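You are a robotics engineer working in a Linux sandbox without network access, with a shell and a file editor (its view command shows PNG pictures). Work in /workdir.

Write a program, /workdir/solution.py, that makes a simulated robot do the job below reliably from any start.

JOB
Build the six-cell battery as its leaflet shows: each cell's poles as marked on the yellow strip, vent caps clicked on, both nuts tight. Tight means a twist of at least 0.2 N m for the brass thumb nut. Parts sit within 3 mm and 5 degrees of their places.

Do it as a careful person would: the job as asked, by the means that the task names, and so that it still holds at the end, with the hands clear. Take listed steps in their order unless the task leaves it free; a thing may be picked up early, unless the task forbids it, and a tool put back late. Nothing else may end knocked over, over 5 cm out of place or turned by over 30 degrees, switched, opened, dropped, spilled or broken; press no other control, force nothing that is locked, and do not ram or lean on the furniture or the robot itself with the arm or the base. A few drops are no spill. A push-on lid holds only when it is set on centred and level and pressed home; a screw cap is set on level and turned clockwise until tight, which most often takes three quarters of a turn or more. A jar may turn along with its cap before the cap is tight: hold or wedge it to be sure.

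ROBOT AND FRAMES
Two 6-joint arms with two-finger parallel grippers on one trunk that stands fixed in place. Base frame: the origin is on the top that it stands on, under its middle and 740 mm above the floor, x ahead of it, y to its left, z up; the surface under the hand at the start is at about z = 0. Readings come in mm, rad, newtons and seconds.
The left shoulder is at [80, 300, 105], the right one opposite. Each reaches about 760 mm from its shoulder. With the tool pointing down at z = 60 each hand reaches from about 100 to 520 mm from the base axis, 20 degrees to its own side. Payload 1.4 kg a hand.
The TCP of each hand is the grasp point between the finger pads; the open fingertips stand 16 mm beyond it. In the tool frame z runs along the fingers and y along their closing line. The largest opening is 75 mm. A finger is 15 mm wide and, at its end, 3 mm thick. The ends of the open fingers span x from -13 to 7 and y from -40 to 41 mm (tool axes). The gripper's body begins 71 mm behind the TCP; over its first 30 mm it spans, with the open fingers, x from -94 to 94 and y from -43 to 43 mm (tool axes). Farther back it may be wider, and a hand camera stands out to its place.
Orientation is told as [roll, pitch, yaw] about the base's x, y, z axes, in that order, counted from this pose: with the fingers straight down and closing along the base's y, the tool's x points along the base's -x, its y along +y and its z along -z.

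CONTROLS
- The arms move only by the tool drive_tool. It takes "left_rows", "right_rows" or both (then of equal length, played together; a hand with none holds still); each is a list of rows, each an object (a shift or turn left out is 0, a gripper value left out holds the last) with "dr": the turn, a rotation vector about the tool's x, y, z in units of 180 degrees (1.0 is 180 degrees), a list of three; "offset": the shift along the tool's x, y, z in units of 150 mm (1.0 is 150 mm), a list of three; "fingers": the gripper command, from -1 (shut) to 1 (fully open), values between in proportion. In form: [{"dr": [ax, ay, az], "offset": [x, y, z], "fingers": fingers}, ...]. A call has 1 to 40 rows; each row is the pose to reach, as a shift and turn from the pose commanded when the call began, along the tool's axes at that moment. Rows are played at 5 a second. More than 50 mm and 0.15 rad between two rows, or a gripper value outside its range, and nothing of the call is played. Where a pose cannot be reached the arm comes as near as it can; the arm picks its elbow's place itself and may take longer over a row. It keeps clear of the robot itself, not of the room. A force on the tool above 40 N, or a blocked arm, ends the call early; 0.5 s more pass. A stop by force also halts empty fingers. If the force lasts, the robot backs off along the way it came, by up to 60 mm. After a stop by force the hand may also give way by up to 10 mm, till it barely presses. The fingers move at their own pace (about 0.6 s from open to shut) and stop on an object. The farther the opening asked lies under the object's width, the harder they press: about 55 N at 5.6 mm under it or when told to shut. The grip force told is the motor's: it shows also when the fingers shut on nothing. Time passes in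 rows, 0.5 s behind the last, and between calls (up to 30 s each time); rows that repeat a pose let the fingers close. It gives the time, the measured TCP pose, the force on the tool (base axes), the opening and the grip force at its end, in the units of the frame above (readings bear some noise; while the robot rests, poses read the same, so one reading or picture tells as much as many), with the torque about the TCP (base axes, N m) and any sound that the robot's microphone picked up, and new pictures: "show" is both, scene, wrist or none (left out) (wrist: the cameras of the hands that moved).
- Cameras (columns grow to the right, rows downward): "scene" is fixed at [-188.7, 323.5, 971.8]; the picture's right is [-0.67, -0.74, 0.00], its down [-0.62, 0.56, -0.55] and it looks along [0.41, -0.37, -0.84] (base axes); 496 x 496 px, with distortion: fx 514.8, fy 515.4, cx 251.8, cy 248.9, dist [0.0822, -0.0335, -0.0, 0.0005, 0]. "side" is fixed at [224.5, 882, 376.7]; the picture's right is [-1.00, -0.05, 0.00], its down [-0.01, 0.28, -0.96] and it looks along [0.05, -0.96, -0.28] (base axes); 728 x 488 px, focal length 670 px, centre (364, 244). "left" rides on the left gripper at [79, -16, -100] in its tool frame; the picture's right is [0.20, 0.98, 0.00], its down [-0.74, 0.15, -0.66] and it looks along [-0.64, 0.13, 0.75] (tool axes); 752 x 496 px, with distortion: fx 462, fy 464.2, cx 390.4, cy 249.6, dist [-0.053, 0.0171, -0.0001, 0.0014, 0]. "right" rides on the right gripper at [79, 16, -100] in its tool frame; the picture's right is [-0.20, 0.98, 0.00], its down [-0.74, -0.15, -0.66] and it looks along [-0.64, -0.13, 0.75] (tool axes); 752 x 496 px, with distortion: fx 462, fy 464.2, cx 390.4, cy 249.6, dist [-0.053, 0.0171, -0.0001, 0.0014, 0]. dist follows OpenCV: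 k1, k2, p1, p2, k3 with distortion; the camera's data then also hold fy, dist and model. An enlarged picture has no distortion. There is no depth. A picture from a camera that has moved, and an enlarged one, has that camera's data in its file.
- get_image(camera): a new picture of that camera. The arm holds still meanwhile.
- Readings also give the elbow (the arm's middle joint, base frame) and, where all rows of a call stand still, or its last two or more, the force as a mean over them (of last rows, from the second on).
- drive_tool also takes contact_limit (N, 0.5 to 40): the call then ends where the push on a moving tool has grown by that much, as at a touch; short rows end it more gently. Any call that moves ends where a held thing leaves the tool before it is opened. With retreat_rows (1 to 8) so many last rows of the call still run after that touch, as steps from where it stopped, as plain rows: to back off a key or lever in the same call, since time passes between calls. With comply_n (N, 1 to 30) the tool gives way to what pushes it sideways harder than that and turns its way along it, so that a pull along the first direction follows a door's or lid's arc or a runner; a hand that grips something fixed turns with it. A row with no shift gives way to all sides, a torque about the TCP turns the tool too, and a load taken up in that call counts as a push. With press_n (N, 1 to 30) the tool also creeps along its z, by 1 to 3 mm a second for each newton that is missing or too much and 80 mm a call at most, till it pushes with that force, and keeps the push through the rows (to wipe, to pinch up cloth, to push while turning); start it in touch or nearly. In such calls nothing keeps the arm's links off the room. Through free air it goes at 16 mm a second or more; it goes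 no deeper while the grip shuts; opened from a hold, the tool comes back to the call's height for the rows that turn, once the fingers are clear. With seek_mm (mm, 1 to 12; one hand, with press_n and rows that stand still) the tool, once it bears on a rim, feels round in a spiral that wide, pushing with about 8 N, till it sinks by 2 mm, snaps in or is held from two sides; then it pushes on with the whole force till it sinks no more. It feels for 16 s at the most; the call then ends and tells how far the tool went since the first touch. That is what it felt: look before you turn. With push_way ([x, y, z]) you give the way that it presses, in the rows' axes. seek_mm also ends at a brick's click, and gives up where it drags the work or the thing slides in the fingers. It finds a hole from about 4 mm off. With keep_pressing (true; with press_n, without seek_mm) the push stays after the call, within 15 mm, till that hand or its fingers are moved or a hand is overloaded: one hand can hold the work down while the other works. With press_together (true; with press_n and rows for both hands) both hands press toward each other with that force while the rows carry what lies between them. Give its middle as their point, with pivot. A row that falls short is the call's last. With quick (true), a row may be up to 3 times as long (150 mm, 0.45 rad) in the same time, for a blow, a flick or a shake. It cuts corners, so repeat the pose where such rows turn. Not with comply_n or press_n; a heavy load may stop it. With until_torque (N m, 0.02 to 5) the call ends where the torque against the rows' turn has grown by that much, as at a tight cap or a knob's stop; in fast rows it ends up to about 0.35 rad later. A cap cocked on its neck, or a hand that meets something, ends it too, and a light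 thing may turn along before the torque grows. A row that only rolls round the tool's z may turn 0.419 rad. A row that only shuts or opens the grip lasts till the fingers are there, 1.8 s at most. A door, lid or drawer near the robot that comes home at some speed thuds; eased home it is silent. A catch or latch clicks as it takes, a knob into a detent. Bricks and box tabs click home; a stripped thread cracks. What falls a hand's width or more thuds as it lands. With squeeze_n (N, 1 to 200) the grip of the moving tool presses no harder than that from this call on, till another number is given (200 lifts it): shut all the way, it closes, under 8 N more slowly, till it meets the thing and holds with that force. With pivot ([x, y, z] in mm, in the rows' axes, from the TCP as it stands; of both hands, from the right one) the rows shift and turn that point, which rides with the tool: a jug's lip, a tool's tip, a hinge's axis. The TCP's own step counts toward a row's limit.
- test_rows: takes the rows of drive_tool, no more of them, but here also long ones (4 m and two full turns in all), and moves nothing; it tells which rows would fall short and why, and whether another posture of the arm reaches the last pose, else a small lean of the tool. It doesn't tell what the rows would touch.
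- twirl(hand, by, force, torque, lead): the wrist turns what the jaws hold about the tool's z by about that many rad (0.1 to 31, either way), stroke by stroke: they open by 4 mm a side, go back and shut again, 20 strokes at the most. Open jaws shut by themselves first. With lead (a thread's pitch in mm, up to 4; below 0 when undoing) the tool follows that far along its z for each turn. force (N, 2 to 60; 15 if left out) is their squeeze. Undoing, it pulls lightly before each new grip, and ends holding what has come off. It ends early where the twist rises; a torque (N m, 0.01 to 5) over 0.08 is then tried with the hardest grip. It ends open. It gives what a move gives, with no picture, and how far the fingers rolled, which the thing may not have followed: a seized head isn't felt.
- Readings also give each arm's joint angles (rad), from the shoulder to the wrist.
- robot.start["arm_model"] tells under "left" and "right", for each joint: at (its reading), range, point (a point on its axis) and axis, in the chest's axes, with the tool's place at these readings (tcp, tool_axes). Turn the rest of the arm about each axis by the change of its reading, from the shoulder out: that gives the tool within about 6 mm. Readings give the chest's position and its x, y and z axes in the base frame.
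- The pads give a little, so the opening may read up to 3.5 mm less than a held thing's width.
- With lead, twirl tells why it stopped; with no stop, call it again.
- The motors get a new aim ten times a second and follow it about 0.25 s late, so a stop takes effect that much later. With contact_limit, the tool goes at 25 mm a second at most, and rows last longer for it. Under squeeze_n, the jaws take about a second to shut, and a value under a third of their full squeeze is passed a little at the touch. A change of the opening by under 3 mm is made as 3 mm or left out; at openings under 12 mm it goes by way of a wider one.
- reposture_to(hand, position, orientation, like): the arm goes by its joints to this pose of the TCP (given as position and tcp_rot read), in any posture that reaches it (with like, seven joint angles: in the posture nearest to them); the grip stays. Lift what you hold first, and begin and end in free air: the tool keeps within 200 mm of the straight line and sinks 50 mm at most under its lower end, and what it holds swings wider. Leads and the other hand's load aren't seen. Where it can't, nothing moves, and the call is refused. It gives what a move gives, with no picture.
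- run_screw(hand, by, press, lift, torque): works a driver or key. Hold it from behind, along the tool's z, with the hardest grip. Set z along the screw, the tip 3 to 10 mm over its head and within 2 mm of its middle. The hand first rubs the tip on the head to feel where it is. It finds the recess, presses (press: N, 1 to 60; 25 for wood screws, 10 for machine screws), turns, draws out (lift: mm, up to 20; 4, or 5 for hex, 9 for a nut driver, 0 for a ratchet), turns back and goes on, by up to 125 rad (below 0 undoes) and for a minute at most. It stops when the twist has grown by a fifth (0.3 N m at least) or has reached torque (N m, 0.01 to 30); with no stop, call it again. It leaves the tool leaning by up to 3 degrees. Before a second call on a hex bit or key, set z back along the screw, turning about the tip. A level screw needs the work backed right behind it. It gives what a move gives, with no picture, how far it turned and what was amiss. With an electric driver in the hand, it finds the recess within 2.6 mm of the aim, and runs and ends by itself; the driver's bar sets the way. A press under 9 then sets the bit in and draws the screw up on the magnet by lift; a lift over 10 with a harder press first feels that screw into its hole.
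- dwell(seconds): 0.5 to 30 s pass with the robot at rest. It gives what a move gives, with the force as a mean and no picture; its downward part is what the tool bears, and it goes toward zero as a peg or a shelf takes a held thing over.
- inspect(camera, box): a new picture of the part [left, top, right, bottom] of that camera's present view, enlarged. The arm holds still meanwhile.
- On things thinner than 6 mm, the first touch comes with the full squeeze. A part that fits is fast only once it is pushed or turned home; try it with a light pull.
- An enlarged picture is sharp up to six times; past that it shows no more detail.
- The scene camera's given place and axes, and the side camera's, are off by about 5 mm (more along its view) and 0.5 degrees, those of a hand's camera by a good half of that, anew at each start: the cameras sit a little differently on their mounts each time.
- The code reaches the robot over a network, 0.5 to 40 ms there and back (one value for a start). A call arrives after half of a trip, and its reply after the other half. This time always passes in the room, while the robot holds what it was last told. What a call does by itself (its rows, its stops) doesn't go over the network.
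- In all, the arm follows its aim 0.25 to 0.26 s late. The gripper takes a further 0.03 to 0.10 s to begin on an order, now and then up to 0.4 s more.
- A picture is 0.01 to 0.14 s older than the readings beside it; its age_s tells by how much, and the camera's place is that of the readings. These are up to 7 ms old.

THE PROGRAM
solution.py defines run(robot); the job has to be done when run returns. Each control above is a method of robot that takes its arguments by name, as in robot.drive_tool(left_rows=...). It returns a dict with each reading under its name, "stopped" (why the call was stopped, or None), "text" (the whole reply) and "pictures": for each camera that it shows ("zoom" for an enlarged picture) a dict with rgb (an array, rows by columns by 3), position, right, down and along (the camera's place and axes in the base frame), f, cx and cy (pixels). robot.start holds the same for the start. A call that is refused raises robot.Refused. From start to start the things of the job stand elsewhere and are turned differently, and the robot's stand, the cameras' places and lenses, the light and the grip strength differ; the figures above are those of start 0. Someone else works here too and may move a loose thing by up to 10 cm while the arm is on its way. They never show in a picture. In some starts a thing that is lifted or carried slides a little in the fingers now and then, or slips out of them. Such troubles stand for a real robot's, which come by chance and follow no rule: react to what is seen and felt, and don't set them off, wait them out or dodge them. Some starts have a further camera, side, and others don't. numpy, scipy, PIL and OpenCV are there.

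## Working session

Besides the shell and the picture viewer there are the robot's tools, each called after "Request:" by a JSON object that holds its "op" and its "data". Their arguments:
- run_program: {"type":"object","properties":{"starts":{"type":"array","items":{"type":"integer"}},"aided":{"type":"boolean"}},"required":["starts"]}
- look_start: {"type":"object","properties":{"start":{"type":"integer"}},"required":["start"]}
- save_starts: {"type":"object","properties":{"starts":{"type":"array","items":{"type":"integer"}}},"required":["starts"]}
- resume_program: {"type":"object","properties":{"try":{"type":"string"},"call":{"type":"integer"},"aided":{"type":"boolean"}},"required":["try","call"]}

Start 0 reads:
time_s: 0.0
left_position: [397.4, 294.1, 118.0]
left_tcp_rot: [-0.012, 0.012, 0.005]
left_wrist_force: [0.5, -0.6, -0.2]
left_wrist_torque: [-0.02, -0.02, 0.02]
left_grip_width: 74.9
left_grip_force: 0.0
left_joint angles: [0.01, 0.442, 0.0, 1.314, 1.398, 1.557, 0.014]
left_elbow: [193.1, 299.0, 343.8]
right_position: [397.4, -294.1, 124.6]
right_tcp_rot: [0.014, 0.014, -0.003]
right_wrist_force: [-0.7, -0.2, 0.5]
right_wrist_torque: [-0.01, 0.0, -0.02]
right_grip_width: 74.9
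right_grip_force: 0.0
right_joint angles: [0.01, 0.443, 0.0, 1.285, 1.426, 1.557, 0.014]
right_elbow: [193.1, -298.9, 343.8]
chest position: [-0.0, 0.2, 104.8]
chest axes: [[1.0, 0.0, 0.0], [0.0, 1.0, 0.0], [0.0, 0.0, 1.0]]
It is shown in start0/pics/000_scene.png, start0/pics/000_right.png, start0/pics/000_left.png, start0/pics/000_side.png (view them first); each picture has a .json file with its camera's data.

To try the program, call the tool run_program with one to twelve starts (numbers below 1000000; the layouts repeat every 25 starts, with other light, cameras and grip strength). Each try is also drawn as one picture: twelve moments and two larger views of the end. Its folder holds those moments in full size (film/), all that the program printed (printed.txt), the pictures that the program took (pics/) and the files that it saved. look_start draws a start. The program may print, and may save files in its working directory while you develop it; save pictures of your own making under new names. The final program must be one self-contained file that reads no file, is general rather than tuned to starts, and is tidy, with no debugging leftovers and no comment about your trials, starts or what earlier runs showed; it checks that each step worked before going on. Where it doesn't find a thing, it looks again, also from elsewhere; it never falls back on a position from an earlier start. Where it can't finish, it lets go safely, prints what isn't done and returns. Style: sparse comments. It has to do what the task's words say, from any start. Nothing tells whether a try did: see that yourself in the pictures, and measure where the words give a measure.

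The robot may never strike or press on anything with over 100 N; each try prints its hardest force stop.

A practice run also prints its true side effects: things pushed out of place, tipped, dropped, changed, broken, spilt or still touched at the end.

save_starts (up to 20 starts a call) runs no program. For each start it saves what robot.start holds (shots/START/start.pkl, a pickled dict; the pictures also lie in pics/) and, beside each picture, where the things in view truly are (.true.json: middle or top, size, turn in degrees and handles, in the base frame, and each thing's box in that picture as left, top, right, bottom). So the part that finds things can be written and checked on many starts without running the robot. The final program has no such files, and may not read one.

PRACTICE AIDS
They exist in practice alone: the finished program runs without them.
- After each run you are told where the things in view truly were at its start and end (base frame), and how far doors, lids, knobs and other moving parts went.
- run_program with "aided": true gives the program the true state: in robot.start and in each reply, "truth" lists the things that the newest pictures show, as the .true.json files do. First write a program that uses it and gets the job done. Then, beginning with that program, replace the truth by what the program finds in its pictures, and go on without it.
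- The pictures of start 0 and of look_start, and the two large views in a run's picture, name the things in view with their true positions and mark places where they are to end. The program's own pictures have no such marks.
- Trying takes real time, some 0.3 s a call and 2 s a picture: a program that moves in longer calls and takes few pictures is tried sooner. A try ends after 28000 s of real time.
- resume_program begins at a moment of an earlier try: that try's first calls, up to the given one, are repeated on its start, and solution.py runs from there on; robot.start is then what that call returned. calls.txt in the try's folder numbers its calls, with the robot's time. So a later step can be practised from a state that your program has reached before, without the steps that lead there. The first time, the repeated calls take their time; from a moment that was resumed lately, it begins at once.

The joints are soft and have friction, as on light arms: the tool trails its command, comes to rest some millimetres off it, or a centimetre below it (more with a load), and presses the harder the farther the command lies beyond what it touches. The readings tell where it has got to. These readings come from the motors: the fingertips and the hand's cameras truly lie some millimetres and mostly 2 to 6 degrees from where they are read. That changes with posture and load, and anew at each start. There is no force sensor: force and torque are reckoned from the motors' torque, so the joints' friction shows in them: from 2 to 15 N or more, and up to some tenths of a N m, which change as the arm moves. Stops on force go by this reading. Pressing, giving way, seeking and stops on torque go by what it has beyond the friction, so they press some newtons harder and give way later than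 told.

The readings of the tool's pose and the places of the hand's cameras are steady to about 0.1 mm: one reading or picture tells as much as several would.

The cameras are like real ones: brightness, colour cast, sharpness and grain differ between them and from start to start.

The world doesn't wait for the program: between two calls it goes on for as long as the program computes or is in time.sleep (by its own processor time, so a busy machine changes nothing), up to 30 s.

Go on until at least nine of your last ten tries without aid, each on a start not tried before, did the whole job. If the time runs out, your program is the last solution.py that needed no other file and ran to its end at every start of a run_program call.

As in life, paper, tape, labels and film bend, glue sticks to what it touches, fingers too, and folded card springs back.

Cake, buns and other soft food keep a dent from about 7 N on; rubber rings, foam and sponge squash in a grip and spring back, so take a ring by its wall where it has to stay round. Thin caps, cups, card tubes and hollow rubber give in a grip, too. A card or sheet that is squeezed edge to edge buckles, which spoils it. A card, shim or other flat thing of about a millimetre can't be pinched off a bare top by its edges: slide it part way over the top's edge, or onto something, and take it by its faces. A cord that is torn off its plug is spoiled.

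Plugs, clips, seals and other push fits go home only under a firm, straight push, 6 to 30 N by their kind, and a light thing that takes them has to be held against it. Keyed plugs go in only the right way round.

```bash
cd /workdir; ls -laR . | head -50; nproc; free -g; python3 -c "import cv2, scipy, numpy; print(cv2.__version__, scipy.__version__, numpy.__version__)"; pip list 2>/dev/null
```

```text
.:
total 16
drwxr-xr-x  4 agent agent 4096 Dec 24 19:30 .
drwxr-xr-x 22 root  root  4096 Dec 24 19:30 ..
drwxr-xr-x  2 agent agent 4096 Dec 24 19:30 pics
drwxr-xr-x  3 agent agent 4096 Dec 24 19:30 start0

./pics:
total 8
drwxr-xr-x 2 agent agent 4096 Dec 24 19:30 .
drwxr-xr-x 4 agent agent 4096 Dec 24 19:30 ..

./start0:
total 12
drwxr-xr-x 3 agent agent 4096 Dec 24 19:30 .
drwxr-xr-x 4 agent agent 4096 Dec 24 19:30 ..
drwxr-xr-x 2 agent agent 4096 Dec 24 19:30 pics

./start0/pics:
total 1908
drwxr-xr-x 2 agent agent   4096 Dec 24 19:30 .
drwxr-xr-x 3 agent agent   4096 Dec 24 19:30 ..
-rw-r--r-- 1 agent agent    272 Jan  1  1970 000_left.json
-rw-r--r-- 1 agent agent 478650 Jan  1  1970 000_left.png
-rw-r--r-- 1 agent agent    274 Jan  1  1970 000_right.json
-rw-r--r-- 1 agent agent 421792 Jan  1  1970 000_right.png
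-rw-r--r-- 1 agent agent    272 Jan  1  1970 000_scene.json
-rw-r--r-- 1 agent agent 432162 Jan  1  1970 000_scene.png
-rw-r--r-- 1 agent agent    194 Jan  1  1970 000_side.json
-rw-r--r-- 1 agent agent 590137 Jan  1  1970 000_side.png
2
               total        used        free      shared  buff/cache   available
Mem:               3           0           3           0           0           3
Swap:              0           0           0
4.12.0 1.16.1 2.3.5
```

View /workdir/start0/pics/000_scene.png

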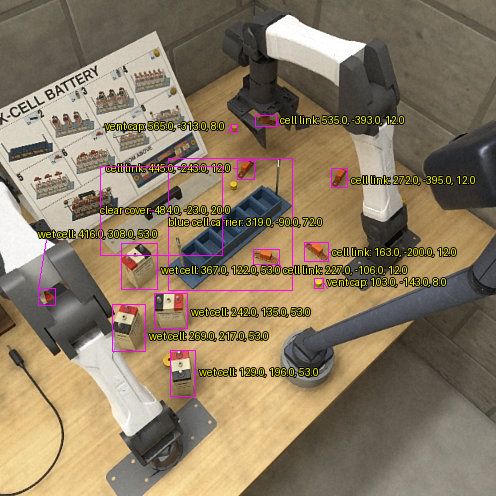

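View /workdir/start0/pics/000_right.png

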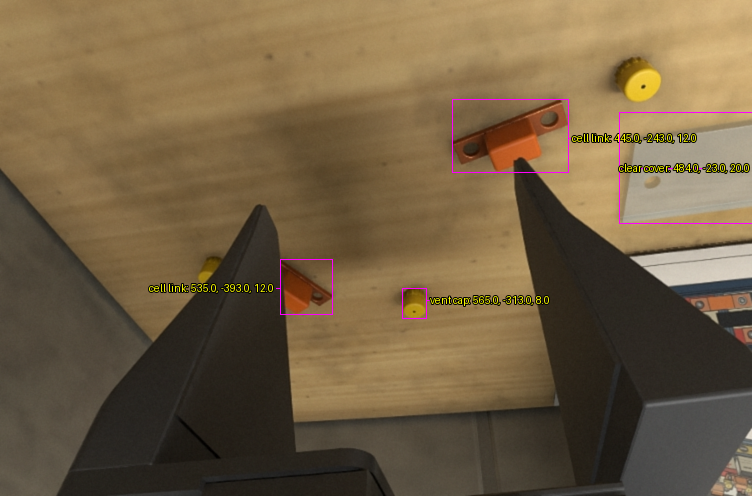

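View /workdir/start0/pics/000_left.png

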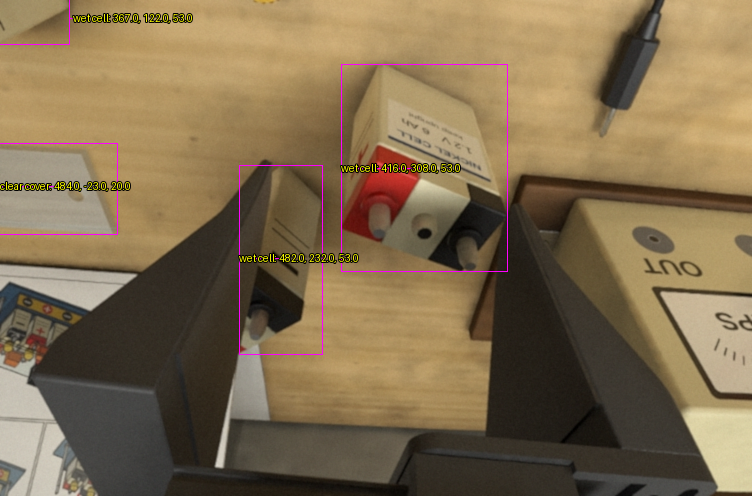

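View /workdir/start0/pics/000_side.png

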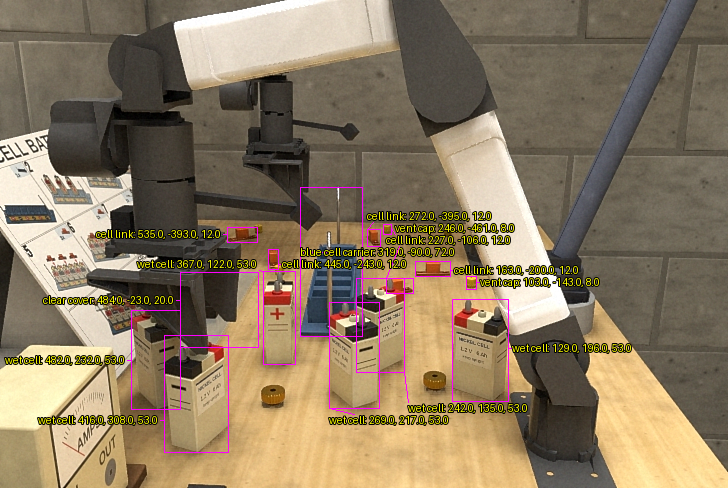

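Request:
{"op": "save_starts", "data": {"starts": [0,1,2,3,4,5,6,7,8,9,10,11,12,13,14,15,16,17,18,19]}}

```text
shots/0: start.pkl, pics/000_scene.true.json, pics/000_right.true.json, pics/000_left.true.json, pics/000_side.true.json
shots/1: start.pkl, pics/000_scene.true.json, pics/000_right.true.json, pics/000_left.true.json, pics/000_side.true.json
shots/2: start.pkl, pics/000_scene.true.json, pics/000_right.true.json, pics/000_left.true.json, pics/000_side.true.json
shots/3: start.pkl, pics/000_scene.true.json, pics/000_right.true.json, pics/000_left.true.json, pics/000_side.true.json
shots/4: start.pkl, pics/000_scene.true.json, pics/000_right.true.json, pics/000_left.true.json, pics/000_side.true.json
shots/5: start.pkl, pics/000_scene.true.json, pics/000_right.true.json, pics/000_left.true.json, pics/000_side.true.json
shots/6: start.pkl, pics/000_scene.true.json, pics/000_right.true.json, pics/000_left.true.json, pics/000_side.true.json
shots/7: start.pkl, pics/000_scene.true.json, pics/000_right.true.json, pics/000_left.true.json, pics/000_side.true.json
shots/8: start.pkl, pics/000_scene.true.json, pics/000_right.true.json, pics/000_left.true.json, pics/000_side.true.json
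shots/9: start.pkl, pics/000_scene.true.json, pics/000_right.true.json, pics/000_left.true.json, pics/000_side.true.json
shots/10: start.pkl, pics/000_scene.true.json, pics/000_right.true.json, pics/000_left.true.json, pics/000_side.true.json
shots/11: start.pkl, pics/000_scene.true.json, pics/000_right.true.json, pics/000_left.true.json, pics/000_side.true.json
shots/12: start.pkl, pics/000_scene.true.json, pics/000_right.true.json, pics/000_left.true.json, pics/000_side.true.json
shots/13: start.pkl, pics/000_scene.true.json, pics/000_right.true.json, pics/000_left.true.json, pics/000_side.true.json
shots/14: start.pkl, pics/000_scene.true.json, pics/000_right.true.json, pics/000_left.true.json, pics/000_side.true.json
shots/15: start.pkl, pics/000_scene.true.json, pics/000_right.true.json, pics/000_left.true.json, pics/000_side.true.json
shots/16: start.pkl, pics/000_scene.true.json, pics/000_right.true.json, pics/000_left.true.json, pics/000_side.true.json
shots/17: start.pkl, pics/000_scene.true.json, pics/000_right.true.json, pics/000_left.true.json, pics/000_side.true.json
shots/18: start.pkl, pics/000_scene.true.json, pics/000_right.true.json, pics/000_left.true.json, pics/000_side.true.json
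shots/19: start.pkl, pics/000_scene.true.json, pics/000_right.true.json, pics/000_left.true.json, pics/000_side.true.json
```

Request:
{"op": "save_starts", "data": {"starts": [20,21,22,23,24]}}

```text
shots/20: start.pkl, pics/000_scene.true.json, pics/000_right.true.json, pics/000_left.true.json, pics/000_side.true.json
shots/21: start.pkl, pics/000_scene.true.json, pics/000_right.true.json, pics/000_left.true.json, pics/000_side.true.json
shots/22: start.pkl, pics/000_scene.true.json, pics/000_right.true.json, pics/000_left.true.json, pics/000_side.true.json
shots/23: start.pkl, pics/000_scene.true.json, pics/000_right.true.json, pics/000_left.true.json, pics/000_side.true.json
shots/24: start.pkl, pics/000_scene.true.json, pics/000_right.true.json, pics/000_left.true.json, pics/000_side.true.json
```

```bash
cd /workdir; ls shots/0 shots/0/pics; for c in scene left right side; do echo $c; cat shots/0/pics/000_$c.true.json; echo; done; python3 -c "
import pickle
s=pickle.load(open('shots/0/start.pkl','rb'))
for k,v in s.items():
    if k=='pictures':
        for c,p in v.items(): print(c,{a:(b if a!='rgb' else b.shape) for a,b in p.items()})
    else: print(k,repr(v))
"
```

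```text
shots/0:
pics
start.pkl

shots/0/pics:
000_left.json
000_left.png
000_left.true.json
000_right.json
000_right.png
000_right.true.json
000_scene.json
000_scene.png
000_scene.true.json
000_side.json
000_side.png
000_side.true.json
scene
{"time_s": 0.0, "things": [{"name": "blue cell carrier", "centre": [319.0, -90.0, 72.0], "size": [312.0, 80.0, 143.0], "yaw": 93.0, "tilt": 0, "foot_top_z": [0.0, 143.0], "box": [168, 158, 292, 290]}, {"name": "wet cell", "centre": [367.0, 122.0, 53.0], "size": [32.0, 52.0, 105.0], "yaw": -175.0, "tilt": 0, "foot_top_z": [0.0, 105.0], "box": [121, 243, 157, 289]}, {"name": "wet cell", "centre": [129.0, 196.0, 53.0], "size": [32.0, 52.0, 105.0], "yaw": 57.0, "tilt": 0, "foot_top_z": [0.0, 105.0], "box": [170, 350, 195, 396]}, {"name": "wet cell", "centre": [242.0, 135.0, 53.0], "size": [32.0, 52.0, 105.0], "yaw": -40.0, "tilt": 0, "foot_top_z": [0.0, 105.0], "box": [154, 293, 187, 328]}, {"name": "wet cell", "centre": [269.0, 217.0, 53.0], "size": [32.0, 52.0, 105.0], "yaw": 35.0, "tilt": 0, "foot_top_z": [0.0, 105.0], "box": [112, 304, 145, 351]}, {"name": "wet cell", "centre": [416.0, 308.0, 53.0], "size": [32.0, 52.0, 105.0], "yaw": -20.0, "tilt": 0, "foot_top_z": [0.0, 105.0], "box": [38, 288, 55, 305]}, {"name": "wet cell", "centre": [482.0, 232.0, 53.0], "size": [32.0, 52.0, 105.0], "yaw": 43.0, "tilt": 0, "foot_top_z": [0.0, 105.0]}, {"name": "cell link", "centre": [535.0, -393.0, 12.0], "size": [58.0, 14.0, 23.0], "yaw": -148.0, "tilt": 0, "foot_top_z": [0.0, 23.0], "box": [255, 115, 276, 126]}, {"name": "cell link", "centre": [227.0, -106.0, 12.0], "size": [58.0, 14.0, 23.0], "yaw": -152.0, "tilt": 0, "foot_top_z": [0.0, 23.0], "box": [253, 249, 279, 264]}, {"name": "cell link", "centre": [445.0, -243.0, 12.0], "size": [58.0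, 14.0, 23.0], "yaw": -75.0, "tilt": 0, "foot_top_z": [0.0, 23.0], "box": [237, 160, 254, 179]}, {"name": "cell link", "centre": [163.0, -200.0, 12.0], "size": [58.0, 14.0, 23.0], "yaw": -176.0, "tilt": 0, "foot_top_z": [0.0, 23.0], "box": [304, 242, 328, 261]}, {"name": "cell link", "centre": [272.0, -395.0, 12.0], "size": [58.0, 14.0, 23.0], "yaw": 106.0, "tilt": 0, "foot_top_z": [0.0, 23.0], "box": [331, 168, 347, 187]}, {"name": "clear cover", "centre": [484.0, -23.0, 20.0], "size": [312.0, 56.0, 40.0], "yaw": -89.0, "tilt": 0, "foot_top_z": [0.0, 40.0], "box": [100, 166, 222, 255]}, {"name": "vent cap", "centre": [103.0, -143.0, 8.0], "size": [16.0, 16.0, 16.0], "yaw": -5.0, "tilt": 0, "foot_top_z": [0.0, 16.0], "box": [314, 278, 323, 288]}, {"name": "vent cap", "centre": [246.0, -461.0, 8.0], "size": [16.0, 16.0, 16.0], "yaw": 118.0, "tilt": 0, "foot_top_z": [0.0, 16.0]}, {"name": "vent cap", "centre": [565.0, -313.0, 8.0], "size": [16.0, 16.0, 16.0], "yaw": 145.0, "tilt": 0, "foot_top_z": [0.0, 16.0], "box": [231, 124, 237, 132]}]}
left
{"time_s": 0.0, "things": [{"name": "blue cell carrier", "centre": [319.0, -90.0, 72.0], "size": [312.0, 80.0, 143.0], "yaw": 93.0, "tilt": 0, "foot_top_z": [0.0, 143.0]}, {"name": "wet cell", "centre": [367.0, 122.0, 53.0], "size": [32.0, 52.0, 105.0], "yaw": -175.0, "tilt": 0, "foot_top_z": [0.0, 105.0], "box": [-1, -12, 69, 44]}, {"name": "wet cell", "centre": [129.0, 196.0, 53.0], "size": [32.0, 52.0, 105.0], "yaw": 57.0, "tilt": 0, "foot_top_z": [0.0, 105.0]}, {"name": "wet cell", "centre": [242.0, 135.0, 53.0], "size": [32.0, 52.0, 105.0], "yaw": -40.0, "tilt": 0, "foot_top_z": [0.0, 105.0]}, {"name": "wet cell", "centre": [269.0, 217.0, 53.0], "size": [32.0, 52.0, 105.0], "yaw": 35.0, "tilt": 0, "foot_top_z": [0.0, 105.0]},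 {"name": "wet cell", "centre": [416.0, 308.0, 53.0], "size": [32.0, 52.0, 105.0], "yaw": -20.0, "tilt": 0, "foot_top_z": [0.0, 105.0], "box": [341, 64, 507, 271]}, {"name": "wet cell", "centre": [482.0, 232.0, 53.0], "size": [32.0, 52.0, 105.0], "yaw": 43.0, "tilt": 0, "foot_top_z": [0.0, 105.0], "box": [239, 165, 322, 354]}, {"name": "cell link", "centre": [535.0, -393.0, 12.0], "size": [58.0, 14.0, 23.0], "yaw": -148.0, "tilt": 0, "foot_top_z": [0.0, 23.0]}, {"name": "cell link", "centre": [227.0, -106.0, 12.0], "size": [58.0, 14.0, 23.0], "yaw": -152.0, "tilt": 0, "foot_top_z": [0.0, 23.0]}, {"name": "cell link", "centre": [445.0, -243.0, 12.0], "size": [58.0, 14.0, 23.0], "yaw": -75.0, "tilt": 0, "foot_top_z": [0.0, 23.0]}, {"name": "cell link", "centre": [163.0, -200.0, 12.0], "size": [58.0, 14.0, 23.0], "yaw": -176.0, "tilt": 0, "foot_top_z": [0.0, 23.0]}, {"name": "cell link", "centre": [272.0, -395.0, 12.0], "size": [58.0, 14.0, 23.0], "yaw": 106.0, "tilt": 0, "foot_top_z": [0.0, 23.0]}, {"name": "clear cover", "centre": [484.0, -23.0, 20.0], "size": [312.0, 56.0, 40.0], "yaw": -89.0, "tilt": 0, "foot_top_z": [0.0, 40.0], "box": [-3, 143, 117, 234]}, {"name": "vent cap", "centre": [103.0, -143.0, 8.0], "size": [16.0, 16.0, 16.0], "yaw": -5.0, "tilt": 0, "foot_top_z": [0.0, 16.0]}, {"name": "vent cap", "centre": [246.0, -461.0, 8.0], "size": [16.0, 16.0, 16.0], "yaw": 118.0, "tilt": 0, "foot_top_z": [0.0, 16.0]}, {"name": "vent cap", "centre": [565.0, -313.0, 8.0], "size": [16.0, 16.0, 16.0], "yaw": 145.0, "tilt": 0, "foot_top_z": [0.0, 16.0]}]}
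right
{"time_s": 0.0, "things": [{"name": "blue cell carrier", "centre": [319.0, -90.0, 72.0], "size": [312.0, 80.0, 143.0], "yaw": 93.0, "tilt": 0, "foot_top_z": [0.0, 143.0]}, {"name": "wet cell", "centre": [367.0, 122.0, 53.0], "size": [32.0, 52.0, 105.0], "yaw": -175.0, "tilt": 0, "foot_top_z": [0.0, 105.0]}, {"name": "wet cell", "centre": [129.0, 196.0, 53.0], "size": [32.0, 52.0, 105.0], "yaw": 57.0, "tilt": 0, "foot_top_z": [0.0, 105.0]}, {"name": "wet cell", "centre": [242.0, 135.0, 53.0], "size": [32.0, 52.0, 105.0], "yaw": -40.0, "tilt": 0, "foot_top_z": [0.0, 105.0]}, {"name": "wet cell", "centre": [269.0, 217.0, 53.0], "size": [32.0, 52.0, 105.0], "yaw": 35.0, "tilt": 0, "foot_top_z": [0.0, 105.0]}, {"name": "wet cell", "centre": [416.0, 308.0, 53.0], "size": [32.0, 52.0, 105.0], "yaw": -20.0, "tilt": 0, "foot_top_z": [0.0, 105.0]}, {"name": "wet cell", "centre": [482.0, 232.0, 53.0], "size": [32.0, 52.0, 105.0], "yaw": 43.0, "tilt": 0, "foot_top_z": [0.0, 105.0]}, {"name": "cell link", "centre": [535.0, -393.0, 12.0], "size": [58.0, 14.0, 23.0], "yaw": -148.0, "tilt": 0, "foot_top_z": [0.0, 23.0], "box": [280, 259, 332, 314]}, {"name": "cell link", "centre": [227.0, -106.0, 12.0], "size": [58.0, 14.0, 23.0], "yaw": -152.0, "tilt": 0, "foot_top_z": [0.0, 23.0]}, {"name": "cell link", "centre": [445.0, -243.0, 12.0], "size": [58.0, 14.0, 23.0], "yaw": -75.0, "tilt": 0, "foot_top_z": [0.0, 23.0], "box": [452, 99, 568, 172]}, {"name": "cell link", "centre": [163.0, -200.0, 12.0], "size": [58.0, 14.0, 23.0], "yaw": -176.0, "tilt": 0, "foot_top_z": [0.0, 23.0]}, {"name": "cell link", "centre": [272.0, -395.0, 12.0], "size": [58.0, 14.0, 23.0], "yaw": 106.0, "tilt": 0, "foot_top_z": [0.0, 23.0]}, {"name": "clear cover", "centre": [484.0, -23.0, 20.0], "size": [312.0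, 56.0, 40.0], "yaw": -89.0, "tilt": 0, "foot_top_z": [0.0, 40.0], "box": [619, 112, 787, 223]}, {"name": "vent cap", "centre": [103.0, -143.0, 8.0], "size": [16.0, 16.0, 16.0], "yaw": -5.0, "tilt": 0, "foot_top_z": [0.0, 16.0]}, {"name": "vent cap", "centre": [246.0, -461.0, 8.0], "size": [16.0, 16.0, 16.0], "yaw": 118.0, "tilt": 0, "foot_top_z": [0.0, 16.0]}, {"name": "vent cap", "centre": [565.0, -313.0, 8.0], "size": [16.0, 16.0, 16.0], "yaw": 145.0, "tilt": 0, "foot_top_z": [0.0, 16.0], "box": [402, 288, 426, 318]}]}
side
{"time_s": 0.0, "things": [{"name": "blue cell carrier", "centre": [319.0, -90.0, 72.0], "size": [312.0, 80.0, 143.0], "yaw": 93.0, "tilt": 0, "foot_top_z": [0.0, 143.0], "box": [300, 187, 362, 336]}, {"name": "wet cell", "centre": [367.0, 122.0, 53.0], "size": [32.0, 52.0, 105.0], "yaw": -175.0, "tilt": 0, "foot_top_z": [0.0, 105.0], "box": [263, 271, 295, 364]}, {"name": "wet cell", "centre": [129.0, 196.0, 53.0], "size": [32.0, 52.0, 105.0], "yaw": 57.0, "tilt": 0, "foot_top_z": [0.0, 105.0], "box": [452, 299, 508, 401]}, {"name": "wet cell", "centre": [242.0, 135.0, 53.0], "size": [32.0, 52.0, 105.0], "yaw": -40.0, "tilt": 0, "foot_top_z": [0.0, 105.0], "box": [356, 278, 404, 372]}, {"name": "wet cell", "centre": [269.0, 217.0, 53.0], "size": [32.0, 52.0, 105.0], "yaw": 35.0, "tilt": 0, "foot_top_z": [0.0, 105.0], "box": [329, 302, 379, 408]}, {"name": "wet cell", "centre": [416.0, 308.0, 53.0], "size": [32.0, 52.0, 105.0], "yaw": -20.0, "tilt": 0, "foot_top_z": [0.0, 105.0], "box": [164, 335, 228, 452]}, {"name": "wet cell", "centre": [482.0, 232.0, 53.0], "size": [32.0, 52.0, 105.0], "yaw": 43.0, "tilt": 0, "foot_top_z": [0.0, 105.0], "box": [131, 310, 180, 409]}, {"name": "cell link", "centre": [535.0, -393.0, 12.0], "size": [58.0, 14.0, 23.0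], "yaw": -148.0, "tilt": 0, "foot_top_z": [0.0, 23.0], "box": [227, 227, 257, 242]}, {"name": "cell link", "centre": [227.0, -106.0, 12.0], "size": [58.0, 14.0, 23.0], "yaw": -152.0, "tilt": 0, "foot_top_z": [0.0, 23.0], "box": [386, 278, 413, 293]}, {"name": "cell link", "centre": [445.0, -243.0, 12.0], "size": [58.0, 14.0, 23.0], "yaw": -75.0, "tilt": 0, "foot_top_z": [0.0, 23.0], "box": [268, 249, 278, 269]}, {"name": "cell link", "centre": [163.0, -200.0, 12.0], "size": [58.0, 14.0, 23.0], "yaw": -176.0, "tilt": 0, "foot_top_z": [0.0, 23.0], "box": [415, 261, 450, 276]}, {"name": "cell link", "centre": [272.0, -395.0, 12.0], "size": [58.0, 14.0, 23.0], "yaw": 106.0, "tilt": 0, "foot_top_z": [0.0, 23.0], "box": [367, 229, 380, 246]}, {"name": "clear cover", "centre": [484.0, -23.0, 20.0], "size": [312.0, 56.0, 40.0], "yaw": -89.0, "tilt": 0, "foot_top_z": [0.0, 40.0], "box": [180, 272, 258, 347]}, {"name": "vent cap", "centre": [103.0, -143.0, 8.0], "size": [16.0, 16.0, 16.0], "yaw": -5.0, "tilt": 0, "foot_top_z": [0.0, 16.0], "box": [466, 276, 476, 289]}, {"name": "vent cap", "centre": [246.0, -461.0, 8.0], "size": [16.0, 16.0, 16.0], "yaw": 118.0, "tilt": 0, "foot_top_z": [0.0, 16.0], "box": [383, 224, 391, 234]}, {"name": "vent cap", "centre": [565.0, -313.0, 8.0], "size": [16.0, 16.0, 16.0], "yaw": 145.0, "tilt": 0, "foot_top_z": [0.0, 16.0]}]}
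stopped None
text 'time_s: 0.0\nleft_position: [397.4, 294.1, 118.0]\nleft_tcp_rot: [-0.012, 0.012, 0.005]\nleft_wrist_force: [0.5, -0.6, -0.2]\nleft_wrist_torque: [-0.02, -0.02, 0.02]\nleft_grip_width: 74.9\nleft_grip_force: 0.0\nleft_joint angles: [0.01, 0.442, 0.0, 1.314, 1.398, 1.557, 0.014]\nleft_elbow: [193.1, 299.0, 343.8]\nright_position: [397.4, -294.1, 124.6]\nright_tcp_rot: [0.014, 0.014, -0.003]\nright_wrist_force: [-0.7, -0.2, 0.5]\nright_wrist_torque: [-0.01, 0.0, -0.02]\nright_grip_width: 74.9\nright_grip_force: 0.0\nright_joint angles: [0.01, 0.443, 0.0, 1.285, 1.426, 1.557, 0.014]\nright_elbow: [193.1, -298.9, 343.8]\nchest position: [-0.0, 0.2, 104.8]\nchest axes: [[1.0, 0.0, 0.0], [0.0, 1.0, 0.0], [0.0, 0.0, 1.0]]'
time_s 0.0
left_position [397.4, 294.1, 118.0]
left_tcp_rot [-0.012, 0.012, 0.005]
left_wrist_force [0.5, -0.6, -0.2]
left_wrist_torque [-0.02, -0.02, 0.02]
left_grip_width 74.9
left_grip_force 0.0
left_joint angles [0.01, 0.442, 0.0, 1.314, 1.398, 1.557, 0.014]
left_elbow [193.1, 299.0, 343.8]
right_position [397.4, -294.1, 124.6]
right_tcp_rot [0.014, 0.014, -0.003]
right_wrist_force [-0.7, -0.2, 0.5]
right_wrist_torque [-0.01, 0.0, -0.02]
right_grip_width 74.9
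right_grip_force 0.0
right_joint angles [0.01, 0.443, 0.0, 1.285, 1.426, 1.557, 0.014]
right_elbow [193.1, -298.9, 343.8]
chest position [-0.0, 0.2, 104.8]
chest axes [[1.0, 0.0, 0.0], [0.0, 1.0, 0.0], [0.0, 0.0, 1.0]]
scene {'position': array([-188.7,  323.5,  971.8]), 'right': array([-0.6738, -0.7389,  0.    ]), 'down': array([-0.6176,  0.5632, -0.549 ]), 'along': array([ 0.4057, -0.3699, -0.8358]), 'f': 514.8, 'cx': 251.8, 'cy': 248.9, 'fy': 515.4, 'dist': array([ 0.0822, -0.0335, -0.    ,  0.0005,  0.    ]), 'model': 'radial', 'age_s': 0.069, 'rgb': (496, 496, 3)}
right {'position': array([ 320.9, -279.6,  225.7]), 'right': array([0.2066, 0.9784, 0.0106]), 'down': array([ 0.747 , -0.1648,  0.6441]), 'along': array([ 0.6319, -0.1251, -0.7649]), 'f': 462.0, 'cx': 390.4, 'cy': 249.6, 'fy': 464.2, 'dist': array([-0.053 ,  0.0171, -0.0001,  0.0014,  0.    ]), 'model': 'radial', 'age_s': 0.022, 'rgb': (496, 752, 3)}
left {'position': array([320.2, 279.3, 219. ]), 'right': array([-0.2079,  0.9781, -0.0097]), 'down': array([0.746 , 0.1649, 0.6451]), 'along': array([ 0.6326,  0.1269, -0.764 ]), 'f': 462.0, 'cx': 390.4, 'cy': 249.6, 'fy': 464.2, 'dist': array([-0.053 ,  0.0171, -0.0001,  0.0014,  0.    ]), 'model': 'radial', 'age_s': 0.032, 'rgb': (496, 752, 3)}
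side {'position': array([224.5, 882. , 376.7]), 'right': array([-0.9986, -0.0522,  0.    ]), 'down': array([-0.0146,  0.2795, -0.96  ]), 'along': array([ 0.0501, -0.9587, -0.2799]), 'f': 670.4, 'cx': 364.0, 'cy': 244.0, 'age_s': 0.093, 'rgb': (488, 728, 3)}
arm_model {'left': {'at': [0.00977, 0.44139, 0.0, 1.31371, 1.39871, 1.55753, 0.01431], 'range': [[-2.58309, 3.01942], [-1.53589, 2.05949], [0.0, 0.0], [0.03491, 3.05433], [-1.53589, 1.53589], [0.03491, 3.10669], [-2.05949, 2.05949]], 'point': [[60.0, 300.0, -40.9], [80.0, 299.8, 0.0], [80.0, 299.8, 0.0], [192.8, 298.7, 238.7], [444.6, 296.2, 252.8], [483.2, 295.9, 178.3], [443.3, 295.8, 143.5]], 'axis': [[0.0, 0.0, -1.0], [0.0098, 1.0, 0.0], [0.0, 0.0, 0.0], [0.0098, 1.0, 0.0], [0.0098, 1.0, 0.0], [0.9999, -0.0098, -0.0123], [0.0124, 0.0131, 0.9998]], 'slides': [False, False, False, False, False, False, False], 'tcp': [397.6, 293.9, 13.1], 'tool_axes': [[-0.9999, -0.0045, 0.0125], [-0.0047, 0.9999, -0.0131], [-0.0124, -0.0131, -0.9998]]}, 'right': {'at': [0.00977, 0.44331, 0.0, 1.28526, 1.42663, 1.55753, 0.01379], 'range': [[-2.58309, 3.01942], [-1.53589, 2.05949], [0.0, 0.0], [0.03491, 3.05433], [-1.53589, 1.53589], [0.03491, 3.10669], [-2.05949, 2.05949]], 'point': [[60.0, -300.0, -40.9], [80.0, -299.8, 0.0], [80.0, -299.8, 0.0], [193.2, -298.7, 238.5], [444.6, -296.2, 259.3], [483.1, -295.8, 184.7], [443.1, -295.8, 150.0]], 'axis': [[0.0, 0.0, 1.0], [-0.0098, 1.0, 0.0], [0.0, 0.0, 0.0], [-0.0098, 1.0, 0.0], [-0.0098, 1.0, 0.0], [-0.9999, -0.0098, 0.0136], [-0.0138, 0.0132, -0.9998]], 'slides': [False, False, False, False, False, False, False], 'tcp': [397.3, -293.9, 19.6], 'tool_axes': [[-0.9999, 0.0039, 0.0138], [0.0041, 0.9999, 0.0131], [-0.0138, 0.0132, -0.9998]]}}
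```

```bash
cd /workdir; mkdir -p dev; cat > dev/mont.py <<'E'
import sys, cv2, numpy as np
def mont(ims, cols, out, scale=1.0):
    ims=[cv2.imread(i) if isinstance(i,str) else i for i in ims]
    h=max(i.shape[0] for i in ims); w=max(i.shape[1] for i in ims)
    rows=(len(ims)+cols-1)//cols
    M=np.zeros((rows*h,cols*w,3),np.uint8)
    for k,i in enumerate(ims):
        if i.ndim==2: i=cv2.cvtColor(i,cv2.COLOR_GRAY2BGR)
        M[k//cols*h:k//cols*h+i.shape[0],k%cols*w:k%cols*w+i.shape[1]]=i
    if scale!=1: M=cv2.resize(M,None,fx=scale,fy=scale,interpolation=cv2.INTER_AREA if scale<1 else cv2.INTER_CUBIC)
    cv2.imwrite(out,M)
if __name__=='__main__':
    mont(sys.argv[4:],int(sys.argv[2]),sys.argv[1],float(sys.argv[3]))
E
python3 dev/mont.py dev/m1.png 4 1 $(for i in 0 1 2 3 4 5 6 7 8 9 10 11; do echo shots/$i/pics/000_scene.png; done)
python3 dev/mont.py dev/m2.png 4 1 $(for i in 12 13 14 15 16 17 18 19 20 21 22 23; do echo shots/$i/pics/000_scene.png; done)
python3 - <<'E'
import json,pickle
for i in range(25):
    t=json.load(open(f'shots/{i}/pics/000_scene.true.json'))['things']
    s=pickle.load(open(f'shots/{i}/start.pkl','rb'))
    print(i, s['left_position'], s['right_position'], s['pictures']['scene']['position'], list(s['pictures']), s['chest position'])
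    d={}
    for x in t: d.setdefault(x['name'],[]).append((int(x['centre'][0]),int(x['centre'][1]),int(x['yaw'])))
    for k,v in d.items(): print('    ',k,v, [x['size'] for x in t if x['name']==k][0])
E
```

```text
0 [397.4, 294.1, 118.0] [397.4, -294.1, 124.6] [-188.7  323.5  971.8] ['scene', 'right', 'left', 'side'] [-0.0, 0.2, 104.8]
     blue cell carrier [(319, -90, 93)] [312.0, 80.0, 143.0]
     wet cell [(367, 122, -175), (129, 196, 57), (242, 135, -40), (269, 217, 35), (416, 308, -20), (482, 232, 43)] [32.0, 52.0, 105.0]
     cell link [(535, -393, -148), (227, -106, -152), (445, -243, -75), (163, -200, -176), (272, -395, 106)] [58.0, 14.0, 23.0]
     clear cover [(484, -23, -89)] [312.0, 56.0, 40.0]
     vent cap [(103, -143, -5), (246, -461, 118), (565, -313, 145)] [16.0, 16.0, 16.0]
1 [399.2, 294.5, 119.4] [157.9, -538.8, 121.5] [ 133.8  627.2 1234.5] ['scene', 'right', 'left', 'side'] [0.1, -0.2, 104.9]
     blue cell carrier [(345, -173, -90)] [312.0, 80.0, 143.0]
     wet cell [(222, -9, -160), (150, -108, -32), (329, 51, 160), (366, 236, -53), (537, 120, 100), (454, 46, -135)] [32.0, 52.0, 105.0]
     cell link [(242, -274, -96), (224, -369, -140), (194, -489, 94), (118, -536, 76), (286, -442, -57)] [58.0, 14.0, 23.0]
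     clear cover [(465, -186, -104)] [312.0, 56.0, 40.0]
     vent cap [(192, -546, -26), (393, -521, -9), (501, -519, 84)] [16.0, 16.0, 16.0]
2 [396.6, 295.3, 118.2] [186.0, -628.6, 128.1] [ -4.2 488.4 910.8] ['scene', 'right', 'left', 'side'] [-0.0, 0.0, 104.8]
     blue cell carrier [(360, -240, -83)] [312.0, 80.0, 143.0]
     wet cell [(203, -324, -33), (135, -112, 86), (244, -77, -51), (230, -197, -165), (335, -4, -137), (466, 6, -15)] [32.0, 52.0, 105.0]
     cell link [(478, -563, -143), (388, -549, 124), (292, -461, 16), (318, -585, -162), (497, -448, 60)] [58.0, 14.0, 23.0]
     clear cover [(478, -210, -95)] [312.0, 56.0, 40.0]
     vent cap [(620, -596, 145), (447, -448, 53), (184, -600, -162)] [16.0, 16.0, 16.0]
3 [397.0, 294.6, 114.4] [397.7, -295.1, 121.7] [-191.8  541.1  758.2] ['scene', 'right', 'left', 'side'] [0.2, -0.0, 104.9]
     blue cell carrier [(351, -31, -93)] [312.0, 80.0, 143.0]
     wet cell [(473, 162, -20), (370, 355, 0), (202, -64, -148), (309, 253, 28), (117, -15, 97), (409, 248, 153)] [32.0, 52.0, 105.0]
     cell link [(333, -382, 73), (575, -367, -150), (187, -293, 161), (470, -384, 111), (179, -150, -151)] [58.0, 14.0, 23.0]
     clear cover [(459, -132, -92)] [312.0, 56.0, 40.0]
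     vent cap [(408, -331, 29), (305, -219, -167), (265, -203, -74)] [16.0, 16.0, 16.0]
4 [397.6, 294.4, 114.9] [397.8, -295.6, 122.3] [ 463.   849.8 1134. ] ['scene', 'right', 'left', 'side'] [-0.0, 0.1, 105.1]
     blue cell carrier [(354, -104, -88)] [312.0, 80.0, 143.0]
     wet cell [(324, 335, 72), (407, 152, 16), (498, 184, -38), (198, -3, 17), (561, 268, -20), (459, 268, -78)] [32.0, 52.0, 105.0]
     cell link [(448, -281, -41), (188, -490, -7), (576, -453, -4), (121, -41, -160), (140, -184, -57)] [58.0, 14.0, 23.0]
     clear cover [(467, -62, -88)] [312.0, 56.0, 40.0]
     vent cap [(528, -411, 92), (231, -305, 39), (484, -389, -143)] [16.0, 16.0, 16.0]
5 [395.6, 294.7, 117.4] [397.3, -294.5, 122.1] [-281.9  627.1  531.7] ['scene', 'right', 'left', 'side'] [0.0, 0.1, 105.0]
     blue cell carrier [(370, -11, 91)] [312.0, 80.0, 143.0]
     wet cell [(104, 106, 92), (481, 281, 121), (265, -57, -162), (394, 224, 31), (256, 244, 60), (388, 367, 56)] [32.0, 52.0, 105.0]
     cell link [(509, -233, 16), (601, -319, 68), (306, -332, -168), (190, -155, -71)] [58.0, 14.0, 23.0]
     clear cover [(470, -34, -92)] [312.0, 56.0, 40.0]
     vent cap [(271, -133, 171), (144, -76, -115), (601, -226, 37), (498, -313, 174)] [16.0, 16.0, 16.0]
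6 [397.2, 294.8, 119.1] [186.4, -629.8, 117.2] [-140.7  341.9  900.9] ['scene', 'right', 'left', 'side'] [0.2, 0.0, 104.9]
     blue cell carrier [(358, -267, -91)] [312.0, 80.0, 143.0]
     wet cell [(236, -298, 89), (585, 8, -37), (433, 124, 7), (179, -67, 26), (285, -62, 81), (156, 31, 86)] [32.0, 52.0, 105.0]
     cell link [(144, -391, -151), (474, -534, 168), (407, -531, -107), (274, -598, 70), (218, -445, -48)] [58.0, 14.0, 23.0]
     clear cover [(464, -300, -89)] [312.0, 56.0, 40.0]
     vent cap [(217, -251, 18), (183, -565, 122), (387, -690, 170)] [16.0, 16.0, 16.0]
7 [398.2, 294.2, 125.0] [397.8, -295.4, 123.1] [-182.4  832.4 1107.4] ['scene', 'right', 'left', 'side'] [0.1, -0.0, 104.9]
     blue cell carrier [(321, 27, -87)] [312.0, 80.0, 143.0]
     wet cell [(206, 60, -87), (485, 324, 160), (400, 241, -4), (218, 250, 168), (214, 461, 89), (514, 420, 62)] [32.0, 52.0, 105.0]
     cell link [(281, -242, -80), (97, -104, 33), (402, -179, 117), (475, -209, 147), (267, -343, 171)] [58.0, 14.0, 23.0]
     clear cover [(477, 112, -86)] [312.0, 56.0, 40.0]
     vent cap [(589, -277, -7), (340, -190, -123), (219, -207, 123)] [16.0, 16.0, 16.0]
8 [397.4, 293.9, 113.9] [398.2, -295.0, 121.6] [-468.9  879.2  838.4] ['scene', 'right', 'left', 'side'] [-0.0, 0.1, 105.1]
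     blue cell carrier [(346, 17, 97)] [312.0, 80.0, 143.0]
     wet cell [(30, 133, -73), (491, 327, -153), (214, 417, -162), (232, 84, -86), (308, 383, 29), (231, 223, -64)] [32.0, 52.0, 105.0]
     cell link [(308, -311, 115), (464, -313, -137), (258, -41, -74), (159, -63, -125), (354, -260, 92)] [58.0, 14.0, 23.0]
     clear cover [(475, 31, -87)] [312.0, 56.0, 40.0]
     vent cap [(207, -80, -174), (463, -383, -93), (371, -203, -81)] [16.0, 16.0, 16.0]
9 [396.9, 295.2, 120.8] [186.9, -629.6, 117.4] [-113.2  469.5  827.2] ['scene', 'right', 'left', 'side'] [-0.1, 0.1, 104.9]
     blue cell carrier [(360, -271, 84)] [312.0, 80.0, 143.0]
     wet cell [(322, 119, 32), (139, -164, -56), (269, 5, -105), (186, 116, 157), (513, 8, -127), (419, -56, 91)] [32.0, 52.0, 105.0]
     cell link [(230, -537, -69), (295, -487, -21), (448, -686, -100), (356, -537, -180), (458, -494, 129)] [58.0, 14.0, 23.0]
     clear cover [(471, -280, -90)] [312.0, 56.0, 40.0]
     vent cap [(214, -431, -39), (273, -535, -103), (378, -665, 22)] [16.0, 16.0, 16.0]
10 [398.0, 294.5, 114.9] [397.5, -295.5, 121.8] [  71.6  256.7 1087.6] ['scene', 'right', 'left', 'side'] [0.1, 0.0, 105.0]
     blue cell carrier [(345, -23, -90)] [312.0, 80.0, 143.0]
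     wet cell [(41, 137, -130), (160, -16, -58), (239, 5, -126), (544, 210, -135), (300, 334, 84), (399, 397, -142)] [32.0, 52.0, 105.0]
     cell link [(400, -389, 54), (245, -302, -168), (339, -221, 143), (586, -357, -59), (403, -298, -178)] [58.0, 14.0, 23.0]
     clear cover [(434, -28, -90)] [312.0, 56.0, 40.0]
     vent cap [(394, -226, 100), (172, -413, -127), (349, -362, 148)] [16.0, 16.0, 16.0]
11 [397.1, 293.9, 114.1] [397.9, -294.0, 121.6] [-203.2  410.2  916.5] ['scene', 'right', 'left', 'side'] [-0.1, -0.1, 104.9]
     blue cell carrier [(369, -54, -89)] [312.0, 80.0, 143.0]
     wet cell [(116, 48, 92), (309, 194, 177), (243, -102, 149), (91, 135, -110), (242, 87, -45), (572, 264, -167)] [32.0, 52.0, 105.0]
     cell link [(413, -380, 112), (457, -374, 95), (247, -33, 9), (178, -232, -16), (171, -107, -96)] [58.0, 14.0, 23.0]
     clear cover [(488, -93, 92)] [312.0, 56.0, 40.0]
     vent cap [(419, -450, -47), (459, -293, 109), (553, -438, 95)] [16.0, 16.0, 16.0]
12 [397.0, 294.4, 113.8] [397.8, -295.1, 121.7] [-279.5 1008.6 1386.1] ['scene', 'right', 'left', 'side'] [0.1, 0.2, 105.0]
     blue cell carrier [(284, -33, -92)] [312.0, 80.0, 143.0]
     wet cell [(196, 225, 67), (231, 322, 85), (182, 1, -10), (355, 392, 165), (442, 200, 2), (267, 252, -179)] [32.0, 52.0, 105.0]
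     cell link [(279, -306, -145), (214, -79, -86), (63, -142, 85), (196, -387, -140), (122, -101, -81)] [58.0, 14.0, 23.0]
     clear cover [(424, -22, -87)] [312.0, 56.0, 40.0]
     vent cap [(204, -189, -55), (160, -145, -13), (-10, -291, 13)] [16.0, 16.0, 16.0]
13 [396.9, 294.4, 121.5] [397.7, -295.0, 124.1] [-92.  -19.4 627.8] ['scene', 'right', 'left', 'side'] [0.0, 0.0, 105.0]
     blue cell carrier [(308, -144, -92)] [312.0, 80.0, 143.0]
     wet cell [(233, 122, 38), (59, 138, -104), (95, -75, -118), (237, 53, 76), (407, 144, 68), (497, 198, 63)] [32.0, 52.0, 105.0]
     cell link [(152, -476, 110), (455, -438, -87), (460, -543, 26), (229, -411, 7), (91, -174, 29)] [58.0, 14.0, 23.0]
     clear cover [(484, -188, -91)] [312.0, 56.0, 40.0]
     vent cap [(380, -284, 31), (428, -253, 139), (634, -442, -174)] [16.0, 16.0, 16.0]
14 [396.8, 293.7, 112.2] [398.1, -294.8, 121.6] [ -26.4  644.7 1136.8] ['scene', 'right', 'left', 'side'] [-0.0, 0.0, 105.1]
     blue cell carrier [(346, -60, -102)] [312.0, 80.0, 143.0]
     wet cell [(227, -18, 169), (140, -9, 123), (436, 256, 150), (571, 250, -34), (308, 161, -109), (77, 99, 123)] [32.0, 52.0, 105.0]
     cell link [(79, -115, -47), (470, -421, -12), (385, -279, -148), (542, -388, 57), (165, -439, -130)] [58.0, 14.0, 23.0]
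     clear cover [(479, -47, -90)] [312.0, 56.0, 40.0]
     vent cap [(187, -157, 141), (462, -324, -24), (130, -338, -160)] [16.0, 16.0, 16.0]
15 [397.9, 294.4, 115.5] [398.2, -294.8, 122.2] [ -79.2  718.4 1183.5] ['scene', 'right', 'left', 'side'] [-0.1, -0.0, 105.0]
     blue cell carrier [(351, 91, -93)] [312.0, 80.0, 143.0]
     wet cell [(408, 318, -103), (296, 300, -31), (85, 66, 149), (591, 385, 156), (236, 210, 118), (506, 373, -109)] [32.0, 52.0, 105.0]
     cell link [(582, -340, 74), (201, -130, -96), (146, -17, -168), (311, -304, 67), (236, -9, -171)] [58.0, 14.0, 23.0]
     clear cover [(466, 47, 87)] [312.0, 56.0, 40.0]
     vent cap [(499, -228, -133), (192, -262, 99), (284, -378, 13)] [16.0, 16.0, 16.0]
16 [398.2, 294.5, 121.8] [398.0, -294.6, 121.5] [-258.6  757.4 1038.4] ['scene', 'right', 'left', 'side'] [0.1, 0.0, 105.1]
     blue cell carrier [(360, 13, 84)] [312.0, 80.0, 143.0]
     wet cell [(448, 339, 128), (85, 36, 12), (354, -184, -90), (246, 256, 126), (323, 234, 10), (396, 251, 73)] [32.0, 52.0, 105.0]
     cell link [(414, -477, 35), (474, -312, 141), (419, -412, 168), (247, -249, -116), (312, -432, -19)] [58.0, 14.0, 23.0]
     clear cover [(470, -73, -89)] [312.0, 56.0, 40.0]
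     vent cap [(483, -255, 90), (327, -338, -168), (334, -285, -4)] [16.0, 16.0, 16.0]
17 [399.1, 294.1, 124.6] [397.7, -294.8, 125.1] [ -8.2 430.1 946.6] ['scene', 'right', 'left', 'side'] [0.1, 0.1, 104.9]
     blue cell carrier [(250, -32, -177)] [312.0, 80.0, 143.0]
     wet cell [(125, -177, -89), (339, 181, -64), (268, 88, -21), (52, 94, -26), (302, -227, 174), (481, 163, 77)] [32.0, 52.0, 105.0]
     cell link [(132, -561, -174), (420, -445, -108), (330, -129, -106), (307, -459, -162), (206, -247, -78)] [58.0, 14.0, 23.0]
     clear cover [(468, -43, 90)] [312.0, 56.0, 40.0]
     vent cap [(466, -482, -56), (396, -324, 43), (52, -442, -82)] [16.0, 16.0, 16.0]
18 [397.4, 295.4, 113.9] [397.8, -294.3, 122.2] [-168.1  534.7  911.7] ['scene', 'right', 'left', 'side'] [0.0, -0.0, 105.2]
     blue cell carrier [(355, 95, 89)] [312.0, 80.0, 143.0]
     wet cell [(136, 56, -72), (543, 414, -114), (469, 301, 50), (252, 100, -5), (212, 237, 118), (303, 387, 125)] [32.0, 52.0, 105.0]
     cell link [(263, -380, 64), (103, -47, -83), (468, -227, 146), (335, -254, 115), (169, -303, -134)] [58.0, 14.0, 23.0]
     clear cover [(454, 42, -92)] [312.0, 56.0, 40.0]
     vent cap [(243, 29, 45), (646, -300, -170), (321, -140, 9)] [16.0, 16.0, 16.0]
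19 [397.6, 294.2, 115.3] [397.3, -294.6, 122.7] [-153.3  535.3  810.7] ['scene', 'right', 'left', 'side'] [0.0, 0.1, 105.1]
     blue cell carrier [(344, 4, -96)] [312.0, 80.0, 143.0]
     wet cell [(123, 101, -13), (248, 329, -76), (270, 440, -13), (385, 295, -123), (153, 183, 1), (462, 249, -30)] [32.0, 52.0, 105.0]
     cell link [(298, -272, -118), (150, -154, 128), (350, -361, 146), (235, -161, -180), (457, -203, -45)] [58.0, 14.0, 23.0]
     clear cover [(453, 2, -88)] [312.0, 56.0, 40.0]
     vent cap [(243, 112, -109), (537, -307, 124), (390, -256, -135)] [16.0, 16.0, 16.0]
20 [397.7, 294.5, 114.3] [398.3, -294.7, 122.1] [-640.5  884.9 1198.8] ['scene', 'right', 'left', 'side'] [0.1, 0.2, 104.9]
     blue cell carrier [(340, -102, -87)] [312.0, 80.0, 143.0]
     wet cell [(364, 223, 55), (22, 115, -124), (194, -82, 155), (196, 66, 37), (438, 257, 40), (569, 211, -99)] [32.0, 52.0, 105.0]
     cell link [(469, -486, 173), (178, -181, -113), (90, -450, -144), (173, -319, 43), (447, -323, 81)] [58.0, 14.0, 23.0]
     clear cover [(475, -55, -90)] [312.0, 56.0, 40.0]
     vent cap [(416, -137, 99), (386, -416, 99), (92, -131, -29)] [16.0, 16.0, 16.0]
21 [397.7, 294.7, 123.1] [162.0, -538.6, 125.3] [-32.3 298.6 974.4] ['scene', 'right', 'left', 'side'] [0.0, -0.0, 104.9]
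     blue cell carrier [(367, -143, -94)] [312.0, 80.0, 143.0]
     wet cell [(251, -253, 117), (122, 135, 23), (444, 148, -178), (233, -69, -68), (265, 174, 17), (210, 238, -1)] [32.0, 52.0, 105.0]
     cell link [(365, -511, -84), (268, -377, 74), (159, -133, -53), (571, -464, -63), (252, -524, 27)] [58.0, 14.0, 23.0]
     clear cover [(469, -177, -91)] [312.0, 56.0, 40.0]
     vent cap [(499, -528, -87), (183, -221, -33), (306, -603, -4)] [16.0, 16.0, 16.0]
22 [397.0, 294.8, 117.9] [157.1, -538.5, 122.3] [ 69.  449.7 927.9] ['scene', 'right', 'left', 'side'] [0.2, 0.0, 105.0]
     blue cell carrier [(357, -206, -97)] [312.0, 80.0, 143.0]
     wet cell [(184, 68, -101), (593, 51, 83), (395, 91, 38), (165, 182, -116), (569, 114, 93), (495, 202, 89)] [32.0, 52.0, 105.0]
     cell link [(194, -547, 33), (448, -454, 102), (225, -116, -41), (123, -418, -51), (328, -447, 74)] [58.0, 14.0, 23.0]
     clear cover [(480, -138, -97)] [312.0, 56.0, 40.0]
     vent cap [(185, -207, -7), (439, -547, -112), (184, -410, -109)] [16.0, 16.0, 16.0]
23 [397.0, 295.2, 119.1] [157.9, -538.4, 122.9] [-35.2 327.  993.5] ['scene', 'right', 'left', 'side'] [0.0, 0.1, 105.1]
     blue cell carrier [(336, -168, -83)] [312.0, 80.0, 143.0]
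     wet cell [(136, -167, 82), (332, 227, -81), (267, 54, -135), (195, 107, -154), (592, 165, 85), (343, 47, 16)] [32.0, 52.0, 105.0]
     cell link [(477, -370, -18), (385, -451, 165), (332, -536, 31), (54, -511, -105), (174, -292, -163)] [58.0, 14.0, 23.0]
     clear cover [(465, -117, 100)] [312.0, 56.0, 40.0]
     vent cap [(452, -592, -7), (235, -294, 70), (202, -455, -6)] [16.0, 16.0, 16.0]
24 [397.0, 294.2, 118.2] [398.1, -294.8, 121.8] [ -2.9 336.1 930. ] ['scene', 'right', 'left', 'side'] [0.1, 0.1, 105.1]
     blue cell carrier [(320, -213, -91)] [312.0, 80.0, 143.0]
     wet cell [(163, -24, 58), (248, 271, -76), (340, 139, -156), (504, 205, -84), (430, 120, 35), (285, 32, -143)] [32.0, 52.0, 105.0]
     cell link [(317, -600, -19), (200, -436, 80), (48, -447, -132), (473, -400, 120), (211, -361, 147)] [58.0, 14.0, 23.0]
     clear cover [(470, -173, -89)] [312.0, 56.0, 40.0]
     vent cap [(234, -217, -101), (158, -229, -44), (434, -456, 38)] [16.0, 16.0, 16.0]
```

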